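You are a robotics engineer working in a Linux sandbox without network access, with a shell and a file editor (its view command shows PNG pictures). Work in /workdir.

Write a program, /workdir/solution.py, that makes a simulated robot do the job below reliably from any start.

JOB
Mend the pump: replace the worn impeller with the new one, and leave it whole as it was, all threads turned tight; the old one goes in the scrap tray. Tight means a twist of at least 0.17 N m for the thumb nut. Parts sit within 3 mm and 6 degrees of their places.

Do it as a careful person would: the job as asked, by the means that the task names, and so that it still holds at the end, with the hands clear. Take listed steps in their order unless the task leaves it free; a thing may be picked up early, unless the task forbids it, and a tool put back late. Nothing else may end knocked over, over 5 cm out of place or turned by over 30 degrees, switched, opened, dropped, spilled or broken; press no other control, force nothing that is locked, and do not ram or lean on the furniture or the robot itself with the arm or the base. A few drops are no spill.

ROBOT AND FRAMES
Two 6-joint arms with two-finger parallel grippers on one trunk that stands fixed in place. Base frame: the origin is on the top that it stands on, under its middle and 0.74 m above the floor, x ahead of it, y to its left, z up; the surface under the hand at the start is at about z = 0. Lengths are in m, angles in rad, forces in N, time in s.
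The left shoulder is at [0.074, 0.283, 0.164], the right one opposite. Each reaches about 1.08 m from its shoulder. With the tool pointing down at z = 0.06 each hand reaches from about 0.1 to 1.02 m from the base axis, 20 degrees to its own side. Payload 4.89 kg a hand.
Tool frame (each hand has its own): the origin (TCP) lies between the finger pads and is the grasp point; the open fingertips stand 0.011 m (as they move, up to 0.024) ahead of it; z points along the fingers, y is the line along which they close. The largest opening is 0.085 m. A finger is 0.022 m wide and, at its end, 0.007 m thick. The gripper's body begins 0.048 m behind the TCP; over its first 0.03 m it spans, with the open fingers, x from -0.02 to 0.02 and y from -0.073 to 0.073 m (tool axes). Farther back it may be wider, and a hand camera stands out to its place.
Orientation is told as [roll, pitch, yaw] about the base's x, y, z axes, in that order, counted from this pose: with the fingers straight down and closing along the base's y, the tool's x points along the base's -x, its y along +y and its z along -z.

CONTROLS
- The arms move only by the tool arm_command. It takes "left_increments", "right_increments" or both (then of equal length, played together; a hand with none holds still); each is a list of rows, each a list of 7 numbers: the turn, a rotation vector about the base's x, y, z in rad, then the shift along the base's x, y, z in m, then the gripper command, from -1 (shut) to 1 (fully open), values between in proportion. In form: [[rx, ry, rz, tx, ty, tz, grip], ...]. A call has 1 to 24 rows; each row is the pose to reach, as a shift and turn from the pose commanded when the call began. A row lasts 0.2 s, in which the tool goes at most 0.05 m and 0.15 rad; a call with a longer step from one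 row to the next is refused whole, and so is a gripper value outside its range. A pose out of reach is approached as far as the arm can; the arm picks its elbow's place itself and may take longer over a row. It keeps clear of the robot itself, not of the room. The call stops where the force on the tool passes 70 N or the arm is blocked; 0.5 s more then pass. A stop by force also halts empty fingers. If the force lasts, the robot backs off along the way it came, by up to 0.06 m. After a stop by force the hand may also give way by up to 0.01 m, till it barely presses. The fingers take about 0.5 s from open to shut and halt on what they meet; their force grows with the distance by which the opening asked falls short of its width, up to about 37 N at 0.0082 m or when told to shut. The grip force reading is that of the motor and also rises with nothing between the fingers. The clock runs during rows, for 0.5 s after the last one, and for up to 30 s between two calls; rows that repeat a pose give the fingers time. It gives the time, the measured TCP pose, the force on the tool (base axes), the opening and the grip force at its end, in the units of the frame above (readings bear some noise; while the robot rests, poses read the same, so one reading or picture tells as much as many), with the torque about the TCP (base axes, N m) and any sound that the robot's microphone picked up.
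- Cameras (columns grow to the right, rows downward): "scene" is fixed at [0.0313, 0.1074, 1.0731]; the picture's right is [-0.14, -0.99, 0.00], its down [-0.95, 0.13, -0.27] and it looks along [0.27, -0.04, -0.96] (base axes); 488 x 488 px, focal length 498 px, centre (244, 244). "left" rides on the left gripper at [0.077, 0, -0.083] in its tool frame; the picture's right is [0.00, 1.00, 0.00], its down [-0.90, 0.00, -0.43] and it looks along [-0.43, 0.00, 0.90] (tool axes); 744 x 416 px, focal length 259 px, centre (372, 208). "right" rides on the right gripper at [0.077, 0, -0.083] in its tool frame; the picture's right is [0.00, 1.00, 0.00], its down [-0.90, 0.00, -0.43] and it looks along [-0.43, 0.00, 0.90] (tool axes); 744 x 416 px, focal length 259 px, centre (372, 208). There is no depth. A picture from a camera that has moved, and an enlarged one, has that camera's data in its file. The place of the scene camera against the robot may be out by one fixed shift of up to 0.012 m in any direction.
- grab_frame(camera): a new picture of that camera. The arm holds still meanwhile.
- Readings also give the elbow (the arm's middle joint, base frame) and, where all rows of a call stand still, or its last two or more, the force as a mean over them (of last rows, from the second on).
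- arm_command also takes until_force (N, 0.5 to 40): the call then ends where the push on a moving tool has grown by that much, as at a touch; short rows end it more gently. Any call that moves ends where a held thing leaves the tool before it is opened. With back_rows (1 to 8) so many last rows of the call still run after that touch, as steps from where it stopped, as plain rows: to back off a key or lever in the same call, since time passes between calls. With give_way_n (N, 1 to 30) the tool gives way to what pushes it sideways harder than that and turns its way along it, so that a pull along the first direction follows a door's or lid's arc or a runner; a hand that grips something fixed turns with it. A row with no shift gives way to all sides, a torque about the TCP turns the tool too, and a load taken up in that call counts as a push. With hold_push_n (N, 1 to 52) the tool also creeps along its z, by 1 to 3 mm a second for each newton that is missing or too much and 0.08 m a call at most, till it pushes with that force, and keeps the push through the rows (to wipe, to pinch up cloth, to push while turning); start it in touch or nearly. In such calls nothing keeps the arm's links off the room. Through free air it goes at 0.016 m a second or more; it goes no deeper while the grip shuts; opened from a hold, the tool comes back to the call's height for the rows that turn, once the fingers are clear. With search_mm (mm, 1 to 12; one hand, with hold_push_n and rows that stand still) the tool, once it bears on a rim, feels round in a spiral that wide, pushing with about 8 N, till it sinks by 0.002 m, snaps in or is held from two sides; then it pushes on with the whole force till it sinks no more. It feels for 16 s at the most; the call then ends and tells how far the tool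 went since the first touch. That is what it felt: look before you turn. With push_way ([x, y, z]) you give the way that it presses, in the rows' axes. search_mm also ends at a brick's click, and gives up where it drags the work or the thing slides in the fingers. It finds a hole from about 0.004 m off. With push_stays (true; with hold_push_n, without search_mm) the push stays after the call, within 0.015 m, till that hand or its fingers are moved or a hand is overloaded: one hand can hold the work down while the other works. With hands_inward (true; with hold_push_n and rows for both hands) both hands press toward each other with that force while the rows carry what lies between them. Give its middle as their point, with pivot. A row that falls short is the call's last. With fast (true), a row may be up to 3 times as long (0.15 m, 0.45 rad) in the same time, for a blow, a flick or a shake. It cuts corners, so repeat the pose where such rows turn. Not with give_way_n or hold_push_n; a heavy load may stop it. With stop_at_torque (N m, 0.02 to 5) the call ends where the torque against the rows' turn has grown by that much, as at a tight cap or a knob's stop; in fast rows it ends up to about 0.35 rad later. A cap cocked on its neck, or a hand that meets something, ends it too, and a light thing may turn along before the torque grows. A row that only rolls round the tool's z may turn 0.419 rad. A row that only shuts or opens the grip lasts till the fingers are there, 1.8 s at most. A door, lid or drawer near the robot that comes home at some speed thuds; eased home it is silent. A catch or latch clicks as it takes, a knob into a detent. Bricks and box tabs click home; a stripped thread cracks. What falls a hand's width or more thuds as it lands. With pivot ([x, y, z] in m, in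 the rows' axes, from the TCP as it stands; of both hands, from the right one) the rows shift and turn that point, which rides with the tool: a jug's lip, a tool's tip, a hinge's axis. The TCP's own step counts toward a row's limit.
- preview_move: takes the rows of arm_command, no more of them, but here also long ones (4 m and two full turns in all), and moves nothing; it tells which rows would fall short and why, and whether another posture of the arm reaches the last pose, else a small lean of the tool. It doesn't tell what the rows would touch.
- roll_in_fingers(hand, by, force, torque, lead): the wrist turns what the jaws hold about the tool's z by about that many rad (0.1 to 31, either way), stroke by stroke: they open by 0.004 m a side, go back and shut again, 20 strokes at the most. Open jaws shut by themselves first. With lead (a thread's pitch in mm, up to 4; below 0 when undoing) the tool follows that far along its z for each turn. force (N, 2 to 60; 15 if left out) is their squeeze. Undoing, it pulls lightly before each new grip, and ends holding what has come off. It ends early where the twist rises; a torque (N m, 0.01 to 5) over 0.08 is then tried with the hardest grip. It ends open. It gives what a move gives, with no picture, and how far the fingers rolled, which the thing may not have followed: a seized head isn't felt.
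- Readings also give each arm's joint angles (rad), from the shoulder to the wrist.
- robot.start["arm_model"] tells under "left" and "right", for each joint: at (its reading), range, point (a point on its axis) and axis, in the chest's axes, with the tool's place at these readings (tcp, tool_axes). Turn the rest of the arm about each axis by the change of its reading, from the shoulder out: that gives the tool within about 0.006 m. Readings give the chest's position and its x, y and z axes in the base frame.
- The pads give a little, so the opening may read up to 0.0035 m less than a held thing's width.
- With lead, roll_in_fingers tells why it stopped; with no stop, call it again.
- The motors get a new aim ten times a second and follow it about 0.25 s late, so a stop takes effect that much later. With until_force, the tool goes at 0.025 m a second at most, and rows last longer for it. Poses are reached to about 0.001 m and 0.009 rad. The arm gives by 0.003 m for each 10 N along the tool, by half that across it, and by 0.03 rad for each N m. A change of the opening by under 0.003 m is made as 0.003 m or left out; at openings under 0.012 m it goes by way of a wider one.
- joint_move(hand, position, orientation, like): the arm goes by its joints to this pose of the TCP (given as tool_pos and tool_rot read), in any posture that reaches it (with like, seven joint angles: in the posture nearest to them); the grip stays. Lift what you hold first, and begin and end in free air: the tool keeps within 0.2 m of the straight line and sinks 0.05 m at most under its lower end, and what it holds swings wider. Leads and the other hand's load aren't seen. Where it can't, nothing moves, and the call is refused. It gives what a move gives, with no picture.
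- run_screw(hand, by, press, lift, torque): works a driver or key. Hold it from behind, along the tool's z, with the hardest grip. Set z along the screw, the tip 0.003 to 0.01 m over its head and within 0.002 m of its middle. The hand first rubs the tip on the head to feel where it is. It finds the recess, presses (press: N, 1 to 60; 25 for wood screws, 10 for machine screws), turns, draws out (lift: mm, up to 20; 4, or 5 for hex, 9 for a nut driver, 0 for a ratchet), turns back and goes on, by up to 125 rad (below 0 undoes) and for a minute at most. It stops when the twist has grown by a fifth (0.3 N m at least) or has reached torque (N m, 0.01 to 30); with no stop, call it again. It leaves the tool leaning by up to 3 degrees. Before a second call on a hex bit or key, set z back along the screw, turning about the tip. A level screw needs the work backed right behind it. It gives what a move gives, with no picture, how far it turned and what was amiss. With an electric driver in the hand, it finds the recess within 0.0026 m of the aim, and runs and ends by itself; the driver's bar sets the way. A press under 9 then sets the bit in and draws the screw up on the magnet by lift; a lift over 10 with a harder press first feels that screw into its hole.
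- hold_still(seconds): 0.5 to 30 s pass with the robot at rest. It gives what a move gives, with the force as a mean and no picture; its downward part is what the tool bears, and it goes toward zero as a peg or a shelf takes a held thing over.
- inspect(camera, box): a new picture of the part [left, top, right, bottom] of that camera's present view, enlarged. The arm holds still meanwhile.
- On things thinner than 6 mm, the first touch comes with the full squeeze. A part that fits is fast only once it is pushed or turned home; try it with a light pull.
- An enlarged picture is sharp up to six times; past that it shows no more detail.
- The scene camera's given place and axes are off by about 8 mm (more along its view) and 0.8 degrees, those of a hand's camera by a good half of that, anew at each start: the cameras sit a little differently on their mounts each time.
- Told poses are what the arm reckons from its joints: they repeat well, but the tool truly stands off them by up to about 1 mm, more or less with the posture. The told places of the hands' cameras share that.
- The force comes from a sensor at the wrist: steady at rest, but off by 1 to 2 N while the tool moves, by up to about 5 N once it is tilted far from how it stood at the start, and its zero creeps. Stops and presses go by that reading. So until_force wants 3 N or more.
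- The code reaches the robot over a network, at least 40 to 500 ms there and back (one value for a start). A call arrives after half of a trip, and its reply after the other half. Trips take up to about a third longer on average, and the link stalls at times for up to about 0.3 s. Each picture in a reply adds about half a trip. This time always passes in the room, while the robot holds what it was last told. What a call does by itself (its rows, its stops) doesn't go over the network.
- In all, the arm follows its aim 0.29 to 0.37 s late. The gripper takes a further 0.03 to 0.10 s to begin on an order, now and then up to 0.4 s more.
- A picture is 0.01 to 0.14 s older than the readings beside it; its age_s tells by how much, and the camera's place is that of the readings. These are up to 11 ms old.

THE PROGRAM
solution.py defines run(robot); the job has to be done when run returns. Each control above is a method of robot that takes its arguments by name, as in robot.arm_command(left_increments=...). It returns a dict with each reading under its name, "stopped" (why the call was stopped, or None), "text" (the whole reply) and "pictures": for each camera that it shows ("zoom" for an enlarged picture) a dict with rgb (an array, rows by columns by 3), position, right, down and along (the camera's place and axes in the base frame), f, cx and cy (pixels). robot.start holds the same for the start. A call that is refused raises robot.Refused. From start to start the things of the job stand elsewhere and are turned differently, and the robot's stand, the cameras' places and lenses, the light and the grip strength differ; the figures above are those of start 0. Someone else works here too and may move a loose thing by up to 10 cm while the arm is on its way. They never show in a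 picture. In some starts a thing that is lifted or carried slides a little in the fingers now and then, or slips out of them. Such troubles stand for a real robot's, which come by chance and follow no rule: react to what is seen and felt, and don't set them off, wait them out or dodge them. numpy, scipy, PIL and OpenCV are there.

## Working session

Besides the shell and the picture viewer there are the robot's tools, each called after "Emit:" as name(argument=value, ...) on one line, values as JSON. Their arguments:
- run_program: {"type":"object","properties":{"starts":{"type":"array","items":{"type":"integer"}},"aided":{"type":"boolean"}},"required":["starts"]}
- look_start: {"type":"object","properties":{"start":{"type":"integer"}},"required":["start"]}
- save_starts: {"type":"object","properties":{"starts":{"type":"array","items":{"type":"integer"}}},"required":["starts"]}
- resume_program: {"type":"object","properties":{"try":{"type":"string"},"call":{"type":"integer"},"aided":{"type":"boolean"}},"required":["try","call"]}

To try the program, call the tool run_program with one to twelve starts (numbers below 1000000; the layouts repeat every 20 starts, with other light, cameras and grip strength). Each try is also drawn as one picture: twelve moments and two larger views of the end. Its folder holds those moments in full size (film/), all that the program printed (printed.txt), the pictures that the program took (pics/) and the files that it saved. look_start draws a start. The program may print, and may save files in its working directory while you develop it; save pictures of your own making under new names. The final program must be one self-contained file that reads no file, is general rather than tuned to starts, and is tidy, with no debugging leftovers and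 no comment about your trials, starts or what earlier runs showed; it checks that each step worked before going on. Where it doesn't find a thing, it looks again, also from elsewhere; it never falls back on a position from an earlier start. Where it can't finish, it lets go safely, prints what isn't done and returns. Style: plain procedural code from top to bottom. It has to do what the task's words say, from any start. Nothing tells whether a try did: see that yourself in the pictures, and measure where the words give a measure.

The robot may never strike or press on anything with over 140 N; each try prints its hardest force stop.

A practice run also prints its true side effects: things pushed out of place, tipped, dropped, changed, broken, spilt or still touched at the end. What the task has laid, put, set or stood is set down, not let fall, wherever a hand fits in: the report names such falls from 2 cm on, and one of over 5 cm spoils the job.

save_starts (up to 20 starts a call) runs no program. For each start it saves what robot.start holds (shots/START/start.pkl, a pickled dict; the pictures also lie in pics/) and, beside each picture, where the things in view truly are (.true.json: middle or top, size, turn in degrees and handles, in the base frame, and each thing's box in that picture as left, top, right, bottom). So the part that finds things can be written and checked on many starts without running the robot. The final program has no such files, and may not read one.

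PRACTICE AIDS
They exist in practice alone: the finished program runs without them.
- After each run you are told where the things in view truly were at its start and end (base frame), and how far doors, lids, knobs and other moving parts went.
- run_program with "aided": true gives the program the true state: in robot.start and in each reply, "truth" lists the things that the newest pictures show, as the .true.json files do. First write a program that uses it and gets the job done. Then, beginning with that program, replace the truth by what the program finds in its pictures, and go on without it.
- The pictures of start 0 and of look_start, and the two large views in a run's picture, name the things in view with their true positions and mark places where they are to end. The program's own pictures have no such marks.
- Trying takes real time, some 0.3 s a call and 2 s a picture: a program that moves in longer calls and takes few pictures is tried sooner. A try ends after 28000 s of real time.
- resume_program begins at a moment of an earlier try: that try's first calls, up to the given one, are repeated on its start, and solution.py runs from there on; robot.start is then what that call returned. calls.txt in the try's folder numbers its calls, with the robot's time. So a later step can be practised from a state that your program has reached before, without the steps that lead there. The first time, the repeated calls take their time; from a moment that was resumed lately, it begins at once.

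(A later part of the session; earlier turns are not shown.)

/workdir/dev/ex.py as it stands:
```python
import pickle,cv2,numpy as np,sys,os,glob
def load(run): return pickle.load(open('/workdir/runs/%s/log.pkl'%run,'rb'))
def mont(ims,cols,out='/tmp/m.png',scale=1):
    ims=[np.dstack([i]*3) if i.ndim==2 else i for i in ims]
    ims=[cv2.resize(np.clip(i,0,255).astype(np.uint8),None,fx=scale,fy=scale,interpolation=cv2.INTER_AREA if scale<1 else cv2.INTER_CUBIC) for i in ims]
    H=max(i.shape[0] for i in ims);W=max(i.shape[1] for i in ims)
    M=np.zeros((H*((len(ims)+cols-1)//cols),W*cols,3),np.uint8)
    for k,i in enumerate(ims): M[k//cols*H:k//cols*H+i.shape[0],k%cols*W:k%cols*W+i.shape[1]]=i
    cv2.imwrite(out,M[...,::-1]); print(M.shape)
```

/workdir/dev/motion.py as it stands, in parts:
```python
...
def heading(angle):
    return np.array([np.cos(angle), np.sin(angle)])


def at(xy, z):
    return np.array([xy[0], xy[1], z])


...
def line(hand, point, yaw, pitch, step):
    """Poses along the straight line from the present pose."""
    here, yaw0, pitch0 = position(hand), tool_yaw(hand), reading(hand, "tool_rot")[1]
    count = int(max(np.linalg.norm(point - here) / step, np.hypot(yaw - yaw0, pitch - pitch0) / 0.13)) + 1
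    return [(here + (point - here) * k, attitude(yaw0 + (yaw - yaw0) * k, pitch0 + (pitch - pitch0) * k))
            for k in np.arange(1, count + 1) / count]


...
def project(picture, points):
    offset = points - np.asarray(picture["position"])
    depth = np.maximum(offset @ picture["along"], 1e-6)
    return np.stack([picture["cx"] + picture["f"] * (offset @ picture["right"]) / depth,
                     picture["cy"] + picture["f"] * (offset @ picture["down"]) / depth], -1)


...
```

View /tmp/m.png

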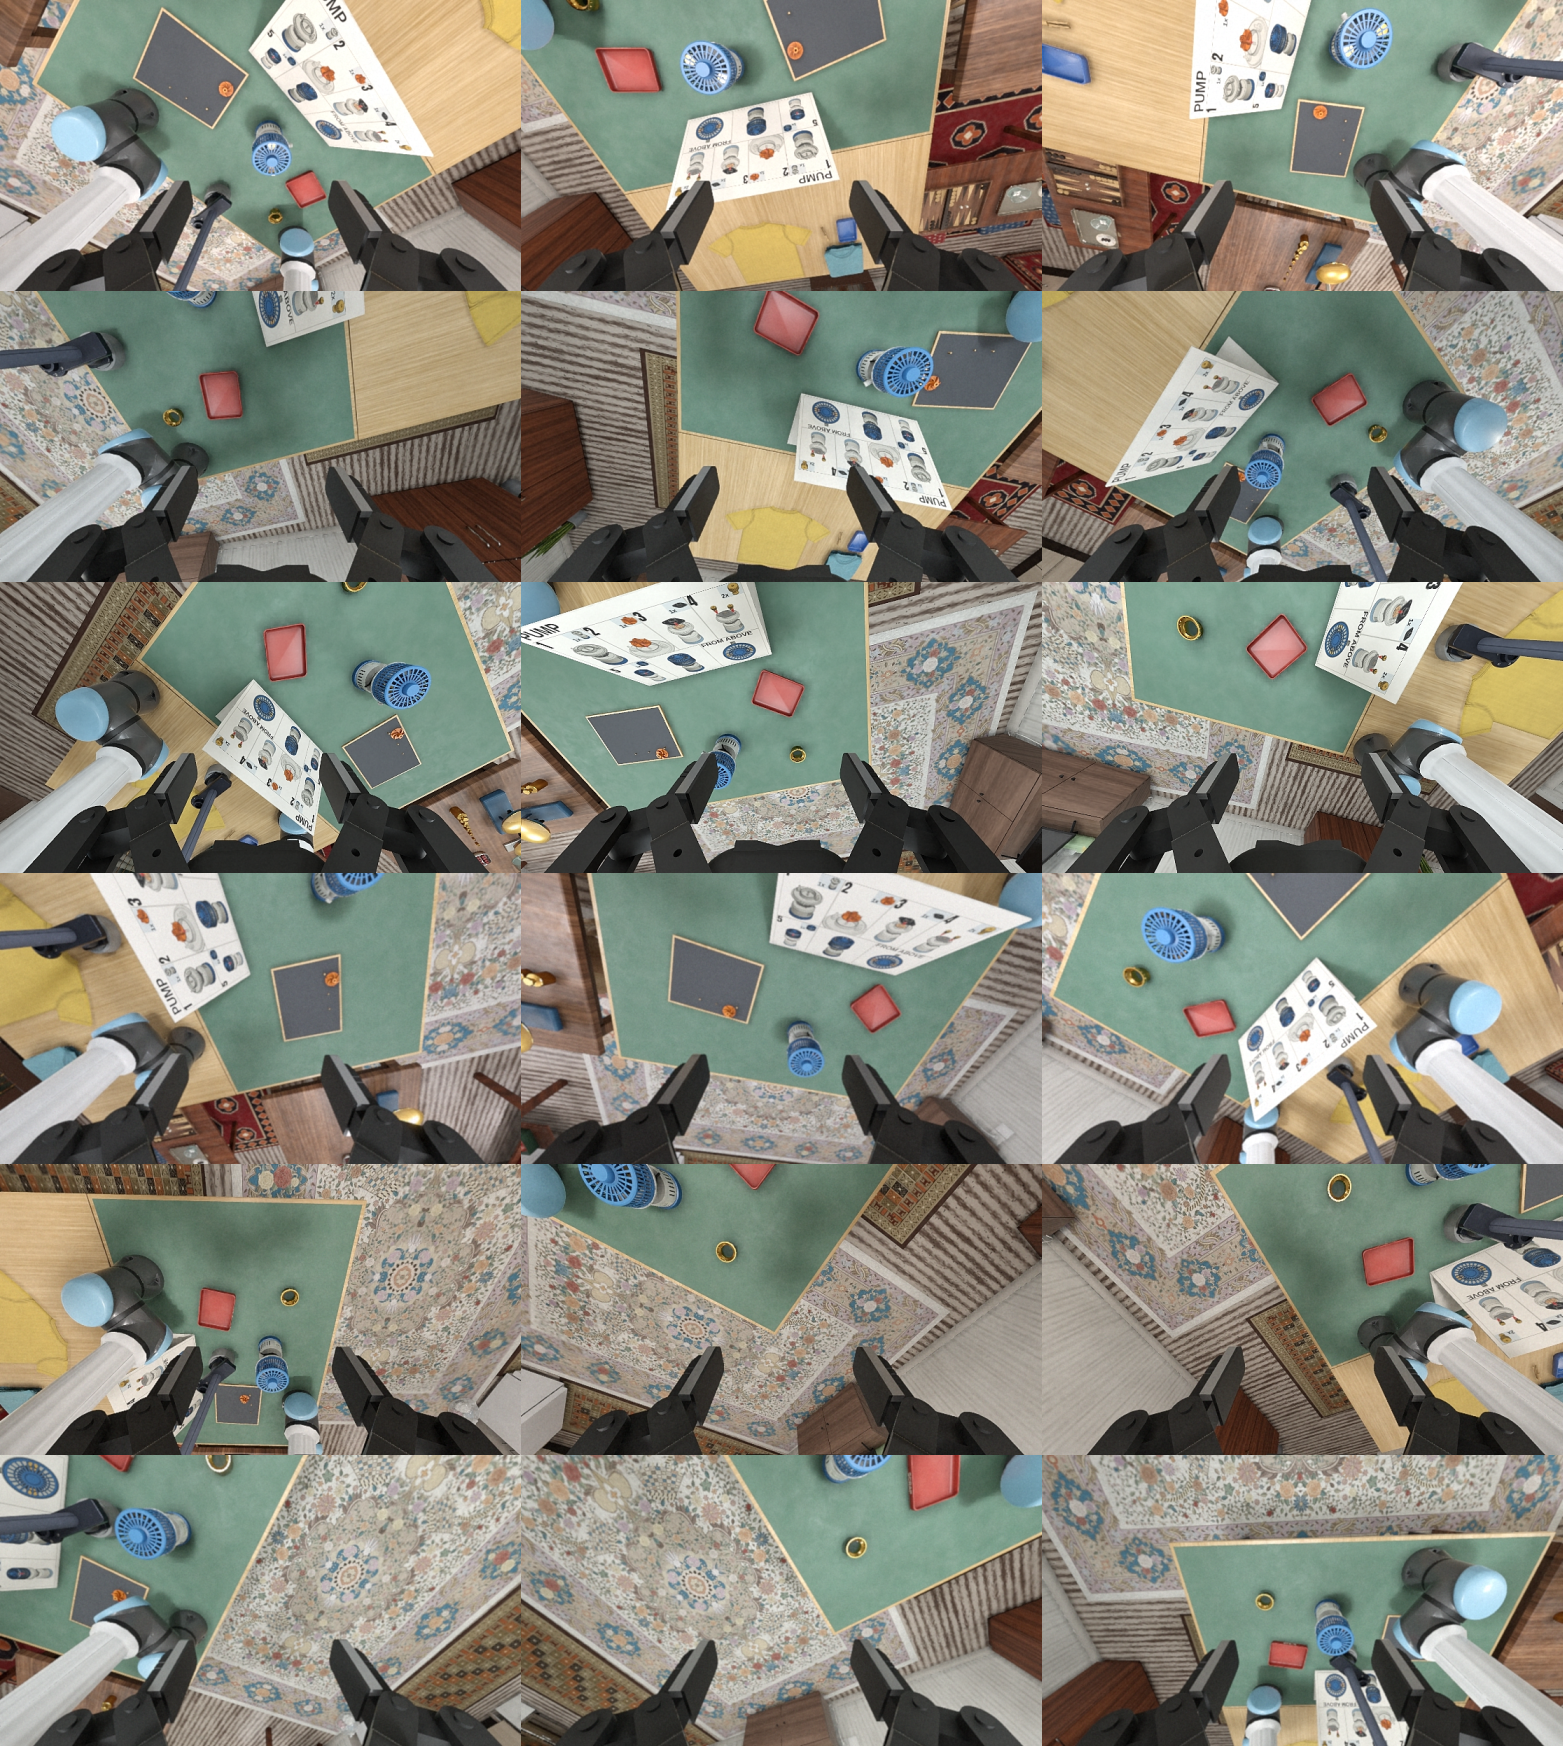

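```bash
cd /workdir && cat > /tmp/c.py <<'EOF'
import sys; sys.path.insert(0,'dev')
from ex import *
import json
from motion import project
np.set_printoptions(precision=2,suppress=True,linewidth=200)
for s in range(20):
    r=pickle.load(open('shots/%d/start.pkl'%s,'rb'))
    out=[]
    for cam,p in r['pictures'].items():
        hsv=cv2.cvtColor(p['rgb'].astype(np.float32)/255,cv2.COLOR_RGB2HSV)
        m=(hsv[...,0]>120)&(hsv[...,0]<185)&(hsv[...,1]>0.12)
        if m.sum()>500: out.append((cam[0],np.median(hsv[m],0).round(2).tolist(),np.median(p['rgb'][m],0).astype(int).tolist()))
    print(s,[(a,[round(x,2) for x in b],c) for a,b,c in out])
EOF
python3 /tmp/c.py
```

```text
0 [('s', [161.05, 0.25, 0.57], [108, 145, 134]), ('r', [157.3, 0.25, 0.57], [110, 146, 132]), ('l', [158.46, 0.25, 0.53], [100, 134, 122])]
1 [('s', [133.85, 0.17, 0.6], [127, 154, 133]), ('r', [150.91, 0.22, 0.56], [114, 144, 129]), ('l', [147.1, 0.22, 0.57], [115, 146, 129])]
2 [('s', [160.0, 0.25, 0.53], [101, 135, 123]), ('r', [162.0, 0.23, 0.53], [104, 135, 126]), ('l', [163.45, 0.24, 0.5], [96, 127, 119])]
3 [('s', [154.84, 0.2, 0.65], [133, 166, 152]), ('r', [147.1, 0.18, 0.64], [134, 162, 147]), ('l', [144.44, 0.16, 0.68], [146, 173, 157])]
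4 [('s', [154.84, 0.22, 0.57], [114, 146, 133]), ('r', [146.9, 0.19, 0.61], [126, 156, 140]), ('l', [150.0, 0.2, 0.57], [116, 146, 131])]
5 [('s', [172.26, 0.28, 0.59], [108, 151, 145]), ('r', [157.06, 0.23, 0.52], [103, 133, 121]), ('l', [167.03, 0.27, 0.51], [94, 129, 121])]
6 [('s', [161.05, 0.24, 0.56], [108, 142, 131]), ('r', [152.0, 0.23, 0.49], [98, 126, 113]), ('l', [140.77, 0.19, 0.57], [119, 146, 129])]
7 [('s', [144.83, 0.2, 0.55], [112, 141, 125]), ('r', [149.03, 0.22, 0.55], [109, 140, 124]), ('l', [153.1, 0.23, 0.52], [103, 133, 120])]
8 [('s', [151.03, 0.21, 0.56], [113, 144, 129]), ('r', [156.0, 0.23, 0.38], [74, 97, 88]), ('l', [159.57, 0.23, 0.8], [158, 205, 189])]
9 [('s', [156.77, 0.23, 0.54], [105, 138, 125]), ('r', [150.0, 0.19, 0.62], [127, 159, 143]), ('l', [150.86, 0.22, 0.6], [119, 153, 136])]
10 [('s', [158.18, 0.22, 0.58], [115, 148, 136]), ('r', [159.37, 0.23, 0.56], [110, 143, 132]), ('l', [150.0, 0.21, 0.54], [109, 138, 124])]
11 [('s', [149.03, 0.21, 0.55], [111, 140, 126]), ('r', [145.16, 0.21, 0.61], [122, 155, 136]), ('l', [133.33, 0.18, 0.48], [100, 122, 105])]
12 [('s', [163.5, 0.24, 0.64], [123, 162, 152]), ('r', [152.9, 0.19, 0.57], [117, 146, 133]), ('l', [168.33, 0.24, 0.56], [109, 144, 137])]
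13 [('s', [141.29, 0.2, 0.6], [122, 152, 133]), ('r', [143.08, 0.2, 0.55], [112, 139, 122]), ('l', [137.14, 0.19, 0.56], [115, 143, 123])]
14 [('s', [145.16, 0.21, 0.54], [109, 138, 122]), ('r', [150.0, 0.24, 0.52], [100, 132, 116]), ('l', [144.32, 0.23, 0.6], [118, 154, 133])]
15 [('s', [153.1, 0.22, 0.49], [97, 125, 112]), ('r', [156.77, 0.24, 0.5], [96, 127, 115]), ('l', [148.33, 0.22, 0.63], [126, 161, 143])]
16 [('s', [159.43, 0.25, 0.51], [97, 129, 119]), ('r', [153.33, 0.23, 0.46], [90, 117, 105]), ('l', [144.0, 0.2, 0.5], [102, 127, 113])]
17 [('s', [154.84, 0.23, 0.52], [102, 133, 121]), ('r', [156.32, 0.24, 0.62], [121, 159, 144]), ('l', [155.29, 0.24, 0.55], [106, 140, 126])]
18 [('s', [152.14, 0.2, 0.54], [110, 137, 125]), ('r', [165.71, 0.26, 0.57], [107, 146, 137]), ('l', [162.0, 0.23, 0.59], [117, 151, 141])]
19 [('s', [156.43, 0.21, 0.57], [116, 146, 134]), ('r', [150.0, 0.2, 0.53], [107, 134, 121]), ('l', [153.6, 0.2, 0.54], [109, 137, 125])]
```

```bash
cd /workdir && cat > /tmp/c.py <<'EOF'
import sys; sys.path.insert(0,'dev')
from ex import *
from motion import *
ims=[]
for r,ks in (('014_start6',(0,5)),('014_start9',(0,5))):
    L=load(r); T={x['name']:x for e in L[:7] for x in e['truth']}
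    t=T['pump leaflet']; print(t); c=np.array(t['centre'][:2]); f=np.radians(t['yaw']-90)
    for k in ks:
        p=L[k]['pic']; im=p['rgb'].copy()
        P=lambda u,v,z: project(p,at(c+u*heading(f)+v*heading(f+np.pi/2),z)).round().astype(int)
        for v in (-.21,.21):
            cv2.polylines(im,[np.array([P(.0965,v,0),P(-.0385,v,.265),P(-.0965,v,0)])],False,(255,0,0),1)
        for u,z in ((.0965,0),(-.0385,.265)): cv2.line(im,tuple(P(u,-.21,z)),tuple(P(u,.21,z)),(255,0,0),1)
        ims.append(im)
mont(ims,2)
EOF
python3 /tmp/c.py
```

```text
Traceback (most recent call last):
  File "/tmp/c.py", line 7, in <module>
    t=T['pump leaflet']; print(t); c=np.array(t['centre'][:2]); f=np.radians(t['yaw']-90)
      ~^^^^^^^^^^^^^^^^
KeyError: 'pump leaflet'
```

View /tmp/m.png

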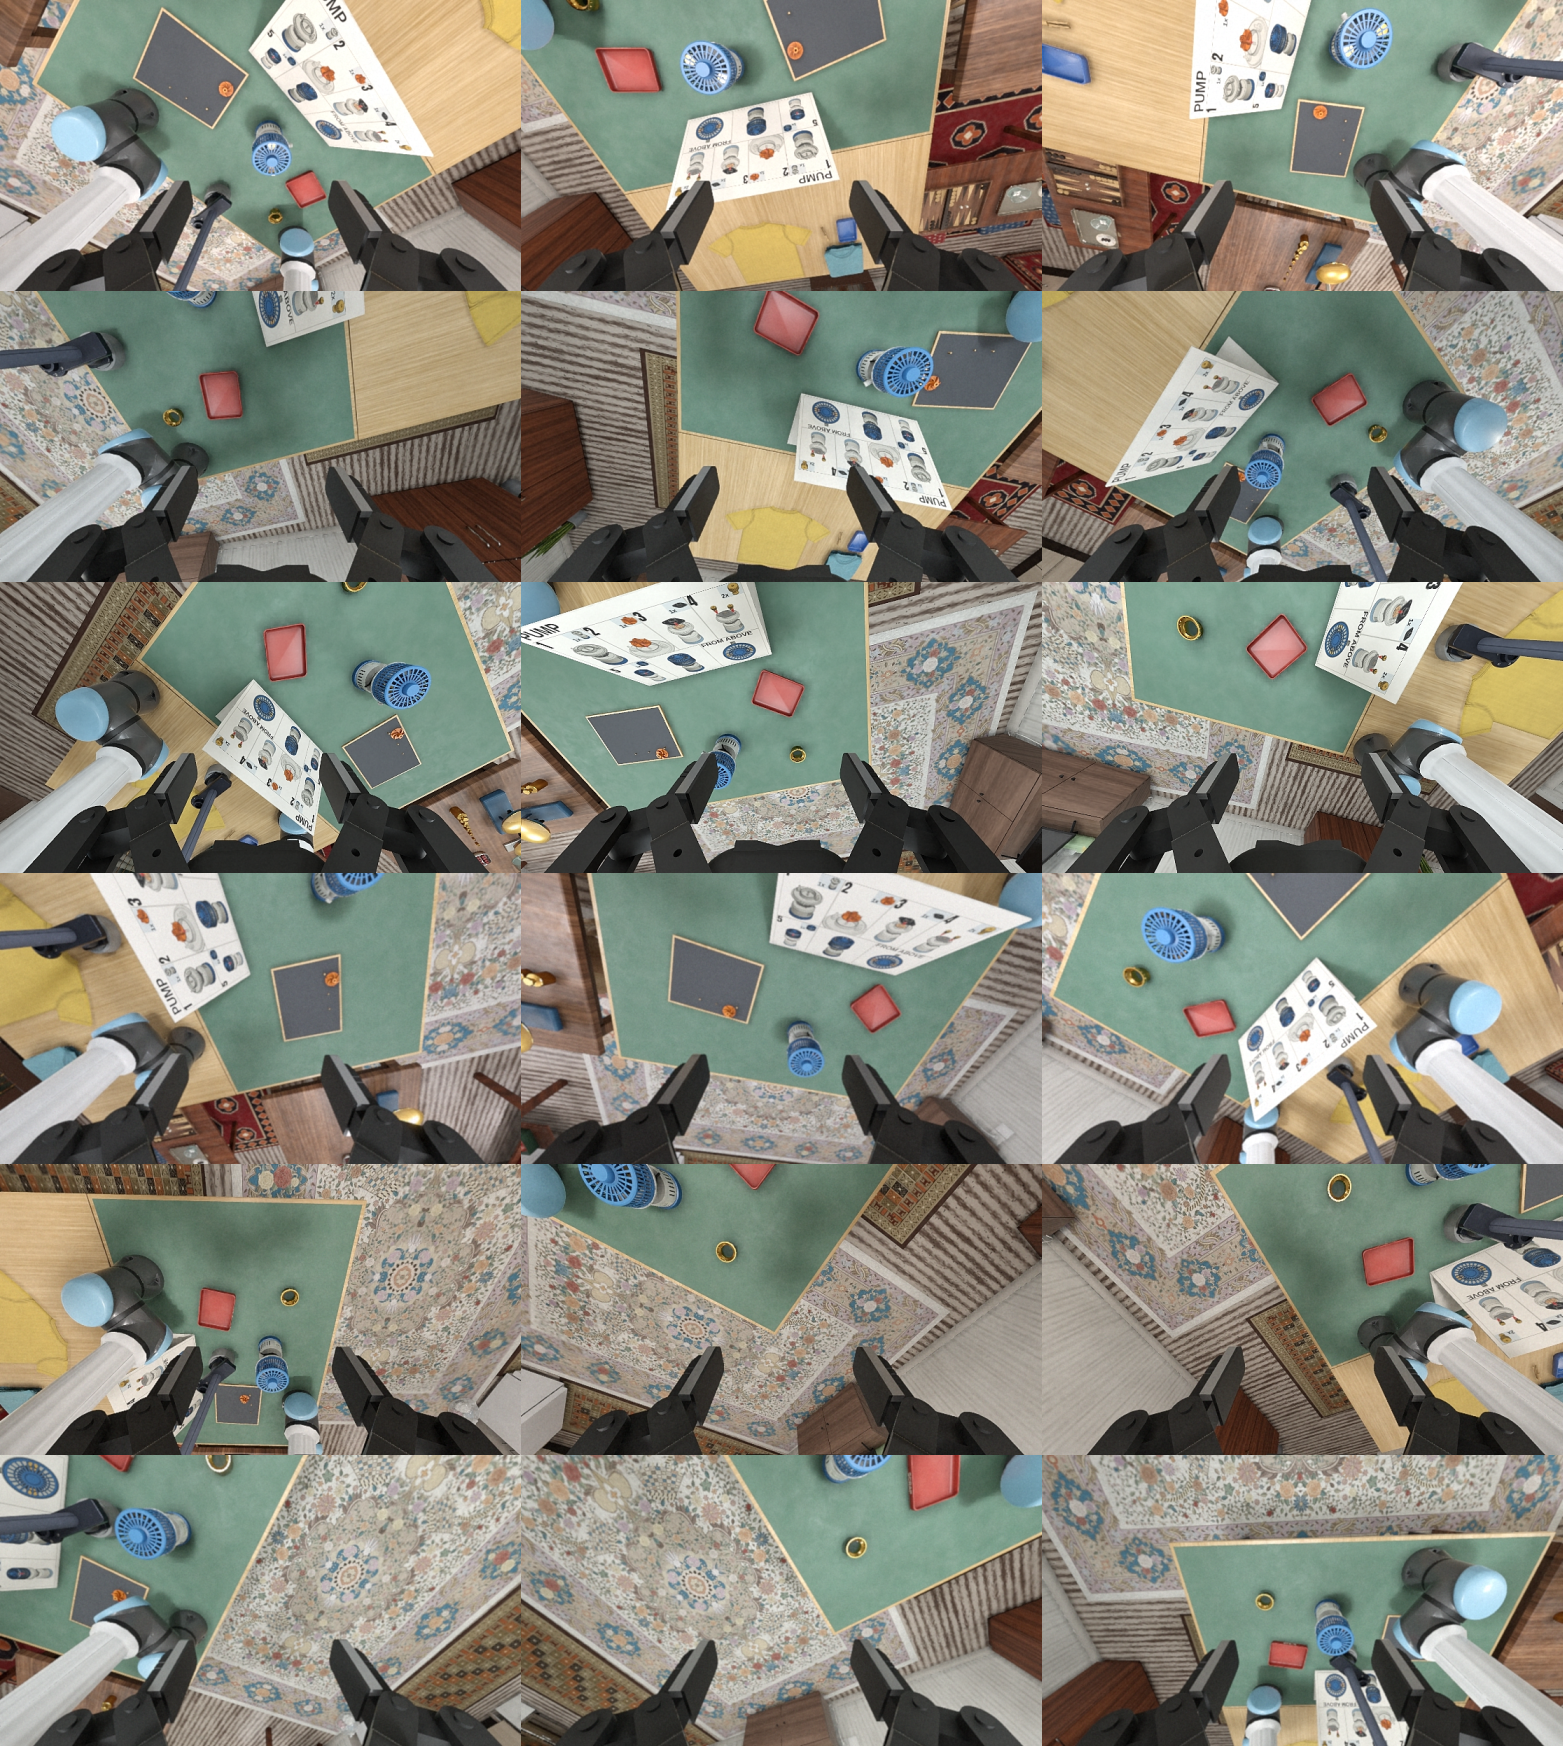

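```bash
cd /workdir && cat >> dev/ex.py <<'EOF'
import json
def layout(s):
    T={}
    for f in glob.glob('/workdir/shots/%d/pics/*.true.json'%(s%20)):
        t=json.load(open(f)); t=t.get('things',t) if isinstance(t,dict) else t
        for x in t: T[x['name']]=x
    if s%20==11: T['pump leaflet']=dict(centre=[-0.212,0.079,0.133],yaw=44.0,size=[.42,.193,.265])
    return T
EOF
sed -i "s/T={x\['name'\]:x for e in L\[:7\] for x in e\['truth'\]}/T=layout(int(r.split('start')[1]))/" /tmp/c.py; python3 /tmp/c.py
```

```text
{'name': 'pump leaflet', 'centre': [0.557, 0.082, 0.133], 'size': [0.42, 0.193, 0.265], 'yaw': -90.0, 'tilt': 0, 'foot_top_z': [0.0, 0.265], 'box': [0, 77, 381, 255]}
{'name': 'pump leaflet', 'centre': [0.284, -0.028, 0.133], 'size': [0.42, 0.193, 0.265], 'yaw': 90.0, 'tilt': 0, 'foot_top_z': [0.0, 0.265], 'box': [9, 0, 407, 87]}
(832, 1488, 3)
```

View /tmp/m.png

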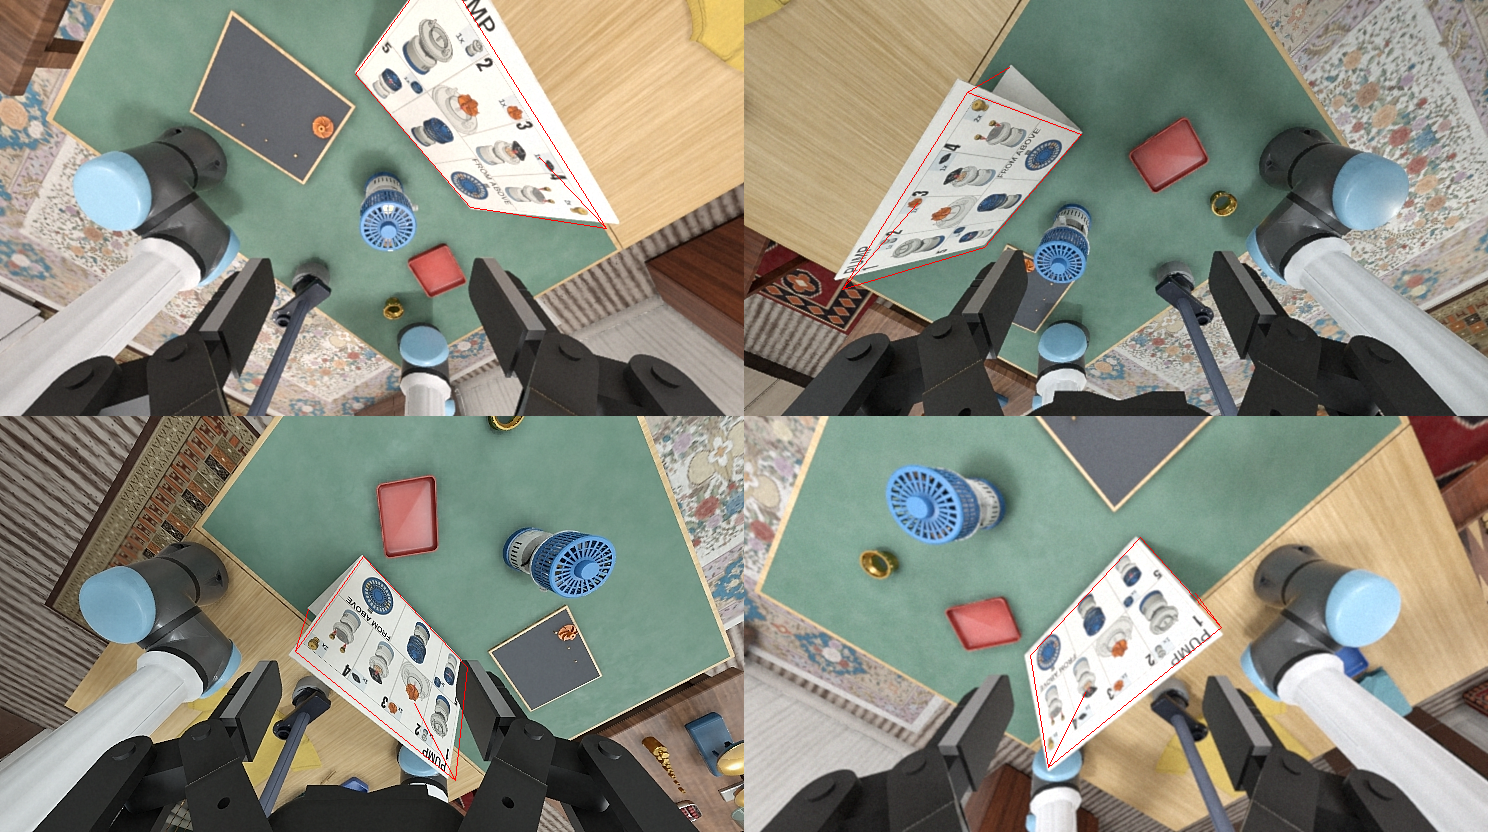

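```bash
cd /workdir; ls; ls dev runs; cat dev/motion.py
```

```text
dev
pics
runs
shots
solution.py
start0
dev:
aid.py
base.py
e1.py
e2.py
e3.py
e4.py
e5.py
e6.py
eA.py
eB.py
eC.py
eD.py
eE.py
eF.py
eG.py
ex.py
mont.py
motion.py
t1.py
t2.py
t3.py

runs:
002_start0
003_start0
004_start0
005_start0
006_start0
007_start0
008_start1
008_start11
008_start2
008_start3
008_start7
008_start9
009_start0
010_start10
010_start15
011_start15
011_start8
011_start9
012_start10
012_start15
012_start2
012_start5
012_start9
013_start11
013_start12
013_start4
013_start5
013_start6
013_start9
014_start12
014_start16
014_start3
014_start4
014_start5
014_start6
014_start8
014_start9
015_start6
016_start6
from types import SimpleNamespace

import cv2
import numpy as np
from scipy.spatial.transform import Rotation

SIDE = {"left": 1, "right": -1}
OTHER = {"left": "right", "right": "left"}
DOWN = np.diag([-1.0, 1.0, -1.0])
UP = np.array([0.0, 0.0, 1.0])
TRAVEL_Z = 0.36
TWIST_LIMIT = 2.8

state = SimpleNamespace()


class Trouble(Exception):
    """A step did not work."""


def wrap(angle, period=2 * np.pi):
    return (angle + period / 2) % period - period / 2


def heading(angle):
    return np.array([np.cos(angle), np.sin(angle)])


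def at(xy, z):
    return np.array([xy[0], xy[1], z])


def attitude(yaw, pitch=0.0):
    return Rotation.from_euler("xyz", [0.0, pitch, yaw]).as_matrix() @ DOWN


def arm_base(hand):
    return np.array([0.06, 0.42 * SIDE[hand]])


def neutral_yaw(hand, point):
    """The yaw at which the last wrist joint is centred, with the tool down over point."""
    x, y = point[:2] - arm_base(hand)
    return np.arctan2(y, x) + SIDE[hand] * np.arcsin(min(1.0, 0.1333 / np.hypot(x, y)))


def nearest_yaw(hand, point, yaw, period=2 * np.pi):
    neutral = neutral_yaw(hand, point)
    return neutral + wrap(yaw - neutral, period)


def reading(hand, name):
    return state.reply[hand + "_" + name]


def position(hand):
    return np.array(reading(hand, "tool_pos"))


def axes(hand):
    return Rotation.from_euler("xyz", reading(hand, "tool_rot")).as_matrix() @ DOWN


def tool_yaw(hand):
    joints = reading(hand, "joint angles")
    rough = SIDE[hand] * (joints[6] - joints[0])
    return rough + wrap(reading(hand, "tool_rot")[2] - rough)


def lift_force(hand):
    return reading(hand, "wrist_force")[2]


def send(hand, steps, **options):
    """Play (turn, shift) steps, counted from the present pose; tell why the arm stopped, if it did."""
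    rows = [[*map(float, turn), *map(float, shift), state.grip[hand]] for turn, shift in steps]
    state.reply = state.robot.arm_command(**{hand + "_increments": rows}, **options)
    return state.reply["stopped"]


def steps_to(hand, poses):
    here, turned = position(hand), axes(hand)
    return [(Rotation.from_matrix(r @ turned.T).as_rotvec(), p - here) for p, r in poses]


def line(hand, point, yaw, pitch, step):
    """Poses along the straight line from the present pose."""
    here, yaw0, pitch0 = position(hand), tool_yaw(hand), reading(hand, "tool_rot")[1]
    count = int(max(np.linalg.norm(point - here) / step, np.hypot(yaw - yaw0, pitch - pitch0) / 0.13)) + 1
    return [(here + (point - here) * k, attitude(yaw0 + (yaw - yaw0) * k, pitch0 + (pitch - pitch0) * k))
            for k in np.arange(1, count + 1) / count]


def set_width(hand, width):
    state.grip[hand] = float(np.clip(width / 0.0425 - 1, -1, 1))


def jaws(hand, width):
    set_width(hand, width)
    send(hand, [(np.zeros(3), np.zeros(3))])
    return reading(hand, "opening")


def move(hand, point, yaw=None, pitch=0.0, step=0.045):
    """Go straight to a pose through free air."""
    yaw = tool_yaw(hand) if yaw is None else yaw
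    for _ in range(8):
        poses = line(hand, point, yaw, pitch, step)
        stopped = send(hand, steps_to(hand, poses[:24]))
        if stopped:
            raise Trouble(stopped)
        if len(poses) <= 24:
            break
    if np.linalg.norm(position(hand) - point) > 0.012 or abs(tool_yaw(hand) - yaw) > 0.1:
        raise Trouble("the %s hand fell short of %s" % (hand, np.round(point, 3)))


def settle(hand, point, yaw=None):
    """Go to a pose and take out what error is left."""
    yaw = tool_yaw(hand) if yaw is None else yaw
    for _ in range(4):
        move(hand, point, yaw)
        if np.linalg.norm((position(hand) - point)[:2]) < 0.0003:
            break


def shift(hand, by, step=0.02, **options):
    count = int(np.clip(np.ceil(np.linalg.norm(by) / step), 1, 24))
    return send(hand, [(np.zeros(3), by * k / count) for k in range(1, count + 1)], **options)


def roll(hand, angle, rise=0.0, step=0.4, **options):
    count = int(np.clip(np.ceil(abs(angle) / step), 1, 24))
    return send(hand, [(UP * angle * k / count, UP * rise * k / count) for k in range(1, count + 1)], **options)


def touch_down(hand, lowest, force=4.0):
    """Sink till something is felt, to lowest at the most; give the height reached."""
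    shift(hand, UP * (lowest - position(hand)[2]), step=0.003, until_force=force)
    return position(hand)[2]


def rise(hand, z=TRAVEL_Z):
    if position(hand)[2] < z - 0.01:
        move(hand, at(position(hand), z))


def travel(hand, xy, yaw):
    rise(hand)
    move(hand, at(xy, TRAVEL_Z), yaw)


def rest(hand):
    rise(hand)
    point = np.array([0.45, 0.52 * SIDE[hand], 0.5])
    move(hand, point, neutral_yaw(hand, point))


def photo(hand):
    return state.robot.grab_frame(camera=hand)["pictures"][hand]


def project(picture, points):
    offset = points - np.asarray(picture["position"])
    depth = np.maximum(offset @ picture["along"], 1e-6)
    return np.stack([picture["cx"] + picture["f"] * (offset @ picture["right"]) / depth,
                     picture["cy"] + picture["f"] * (offset @ picture["down"]) / depth], -1)


def begin(robot):
    state.robot, state.reply = robot, robot.start
    state.grip = {"left": 1.0, "right": 1.0}
```

```bash
cd /workdir; cat dev/aid.py; cat dev/eF.py; cat dev/ex.py; nproc; free -g
```

```text
import pickle
LOG=[]; T={}
def note(r):
    n=[x for x in r['truth'] if x['name']=='thumb nut']
    for x in r['truth']: T[x['name']]=x
    if n: T['nuts']=n
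def look(h,tag,box=None):
    r=state.robot.grab_frame(camera=h) if box is None else state.robot.inspect(camera=h,box=box)
    pic=list(r['pictures'].values())[0]
    LOG.append(dict(tag=tag,pic=pic,truth=r.get('truth'),read={k:v for k,v in state.reply.items() if k not in('pictures','text','truth')},hand=h))
    if r.get('truth'): note(r)
    return pic
def dump(): pickle.dump(LOG,open('log.pkl','wb'))
def C(n): return np.array(T[n].get('centre',T[n].get('top')))
def pt(h,*names):
    look(h,'check'); print('   TRUE',[(x['name'][:9],x['centre'],x['yaw'],x['tilt']) for x in LOG[-1]['truth'] if x['name'] in names])
def show(h,tag=''):
    r=state.reply
    print(tag,'t',r['time_s'],r[h+'_tool_pos'],r[h+'_tool_rot'],'F',r[h+'_wrist_force'],'T',r[h+'_torque'],'o',r[h+'_opening'],'g',r[h+'_grasp_force'],(r['stopped'] or '')[:150],r.get('heard') or '')
def rehold(robot):
    for h in SIDE:
        o=robot.start[h+'_opening']; state.grip[h]=1.0 if o>0.083 else (-1.0 if robot.start[h+'_grasp_force']>5 else o/0.0425-1)
def run(robot):
    begin(robot); rehold(robot)
    if 'truth' in robot.start: note(robot.start)
    try: job(robot)
    finally:
        dump(); print('.\n'*3)
def survey():
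    for h in SIDE: rise(h,0.5)
    for h in sorted(SIDE,key=lambda h:-position(h)[1]*SIDE[h]): rest(h)
    for h in SIDE:
        p=np.array([0.42,0.2*SIDE[h],0.52]); f=neutral_yaw(h,p)
        for a in (-2.1,0,2.1): move(h,p,f+a); look(h,'survey')
        rest(h)
    look('scene','scene')
def pinch(o,c,sp):
    y=sp+np.pi; R=attitude(y,-0.5); p=at(c+0.057*heading(sp),0.099)-0.013*R[:,2]; a=p-0.16*R[:,2]; y=nearest_yaw(o,p-0.242*R[:,2],y)
    set_width(o,0.035); travel(o,a,np.clip(y,neutral_yaw(o,a)-2.8,neutral_yaw(o,a)+2.8)); move(o,a,y,-0.5); move(o,p-0.03*R[:,2],y,-0.5); look(o,'spout')
    shift(o,p-position(o),step=0.004,until_force=5); jaws(o,0); show(o,'pinch')
def unpinch(o):
    jaws(o,0.035); shift(o,-0.2*axes(o)[:,2],step=0.04); rest(o)
def calviews(h,c,tag):
    f=neutral_yaw(h,c); set_width(h,0.085); travel(h,c,f-2.4)
    for a,dx,dy,z in ((-2.4,0,0,0.28),(-1.2,-0.04,0.03,0.28),(0,0,-0.04,0.28),(1.2,0.04,0,0.28),(2.4,0,0,0.225),(0.8,0.03,0.03,0.225),(-0.8,0,0,0.225),(-2.4,0.03,-0.03,0.225)):
        try: move(h,at(c+dx*heading(f+a)+dy*heading(f+a+np.pi/2),z),f+a)
        except Trouble as e: print(e)
        look(h,tag)
def job(robot):
    survey()
    c=C('pump strainer')[:2]; sp=np.radians(T['pump strainer']['yaw']+90)
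    tip=c+0.18*heading(sp); o=max(SIDE,key=lambda k:abs(wrap(sp-neutral_yaw(k,tip)))); h=OTHER[o]; s=SIDE[h]; f=neutral_yaw(h,c)
    set_width(h,0.085); travel(h,c,f-2.36)
    for a in (-2.36,-0.79,0.79,2.36): move(h,at(c,0.25),f+a); look(h,'strainer')
    y=f+np.clip(wrap(sp-f),-2.8,2.8); set_width(h,0.045); move(h,at(c,0.25),y); settle(h,at(c,0.214)); pinch(o,c,sp); jaws(h,0)
    out=[]
    for i in range(12):
        shift(h,UP*0.0015); out.append((lift_force(h),state.reply.get('heard')))
        if state.reply.get('heard'): break
    print('pull',out); unpinch(o)
    p=np.array([0.5,0.6*s]); travel(h,p,neutral_yaw(h,p)); look(h,'carry'); move(h,at(p,0.10)); touch_down(h,0.07); show(h,'park'); jaws(h,0.045); move(h,at(p,0.125)); look(h,'strainer_parked')
    calviews(h,c,'cal'); nuts=[np.array(n['centre']) for n in T['nuts']]; set_width(h,0.034)
    for k,n in enumerate(nuts):
        look(h,'nuts'); n=min([np.array(x['centre']) for x in T['nuts']],key=lambda q:np.linalg.norm(q-n)); f=neutral_yaw(h,n)
        move(h,at(n,0.225),f); look(h,'over_nut'); settle(h,at(n,0.194)); jaws(h,0); show(h,'nut')
        if k==0: shift(h,-UP*0.012,step=0.003); show(h,'pressed')
        out=[]
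        for i in range(12): roll(h,0.04 if i<8 else 0.15); out.append((reading(h,'torque')[2],lift_force(h)))
        print('break',out); pt(h,'roof cooler pump','thumb nut')
        if k==0: shift(h,UP*0.012)
        jaws(h,0.034); move(h,at(n,0.225))
    n=min([np.array(x['centre']) for x in T['nuts']],key=lambda q:np.linalg.norm(q-n)); f=neutral_yaw(h,n)
    for i in range(8):
        jaws(h,0.032); roll(h,f-2.8-tool_yaw(h)); move(h,at(n,0.194+0.00089*i)); jaws(h,0); roll(h,5.6,0.00089)
    shift(h,UP*0.004); show(h,'free'); move(h,at(n,0.24),f+2.8); look(h,'nut_held'); pt(h,'roof cooler pump','thumb nut','pump cover')
    k=T['pump cover']; a=np.radians(k['yaw']); n=min([C('pump cover')[:2]+e*0.036*heading(a) for e in (1,-1)],key=lambda q:np.linalg.norm(q-n[:2]))
    settle(h,at(n+[0.001,0],0.213)); touch_down(h,0.19); show(h,'on stud'); pt(h,'roof cooler pump','thumb nut')
    shift(h,-UP*0.001); show(h)
    for i in range(10):
        st=roll(h,-5.6,-0.00089,stop_at_torque=0.08); show(h,'on%d'%i)
        if st: break
        z=position(h)[2]; jaws(h,0.032); roll(h,f+2.8-tool_yaw(h)); move(h,at(n,z)); jaws(h,0)
        if i<2: pt(h,'roof cooler pump','thumb nut')
    pt(h,'roof cooler pump','thumb nut')
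    z=position(h)[2]; jaws(h,0.032); roll(h,f+2-tool_yaw(h)); move(h,at(n,0.194)); jaws(h,0); shift(h,-UP*0.012,step=0.003)
    out=[]
    for i in range(25):
        roll(h,-0.04); out.append(reading(h,'torque')[2])
        if out[-1]>0.42: break
    print('tight',out,lift_force(h)); pt(h,'roof cooler pump','thumb nut')
    shift(h,UP*0.012); jaws(h,0.034); move(h,at(n,0.225))
import pickle,cv2,numpy as np,sys,os,glob
def load(run): return pickle.load(open('/workdir/runs/%s/log.pkl'%run,'rb'))
def mont(ims,cols,out='/tmp/m.png',scale=1):
    ims=[np.dstack([i]*3) if i.ndim==2 else i for i in ims]
    ims=[cv2.resize(np.clip(i,0,255).astype(np.uint8),None,fx=scale,fy=scale,interpolation=cv2.INTER_AREA if scale<1 else cv2.INTER_CUBIC) for i in ims]
    H=max(i.shape[0] for i in ims);W=max(i.shape[1] for i in ims)
    M=np.zeros((H*((len(ims)+cols-1)//cols),W*cols,3),np.uint8)
    for k,i in enumerate(ims): M[k//cols*H:k//cols*H+i.shape[0],k%cols*W:k%cols*W+i.shape[1]]=i
    cv2.imwrite(out,M[...,::-1]); print(M.shape)
import json
def layout(s):
    T={}
    for f in glob.glob('/workdir/shots/%d/pics/*.true.json'%(s%20)):
        t=json.load(open(f)); t=t.get('things',t) if isinstance(t,dict) else t
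        for x in t: T[x['name']]=x
    if s%20==11: T['pump leaflet']=dict(centre=[-0.212,0.079,0.133],yaw=44.0,size=[.42,.193,.265])
    return T
2
               total        used        free      shared  buff/cache   available
Mem:               3           0           3           0           0           3
Swap:              0           0           0
```

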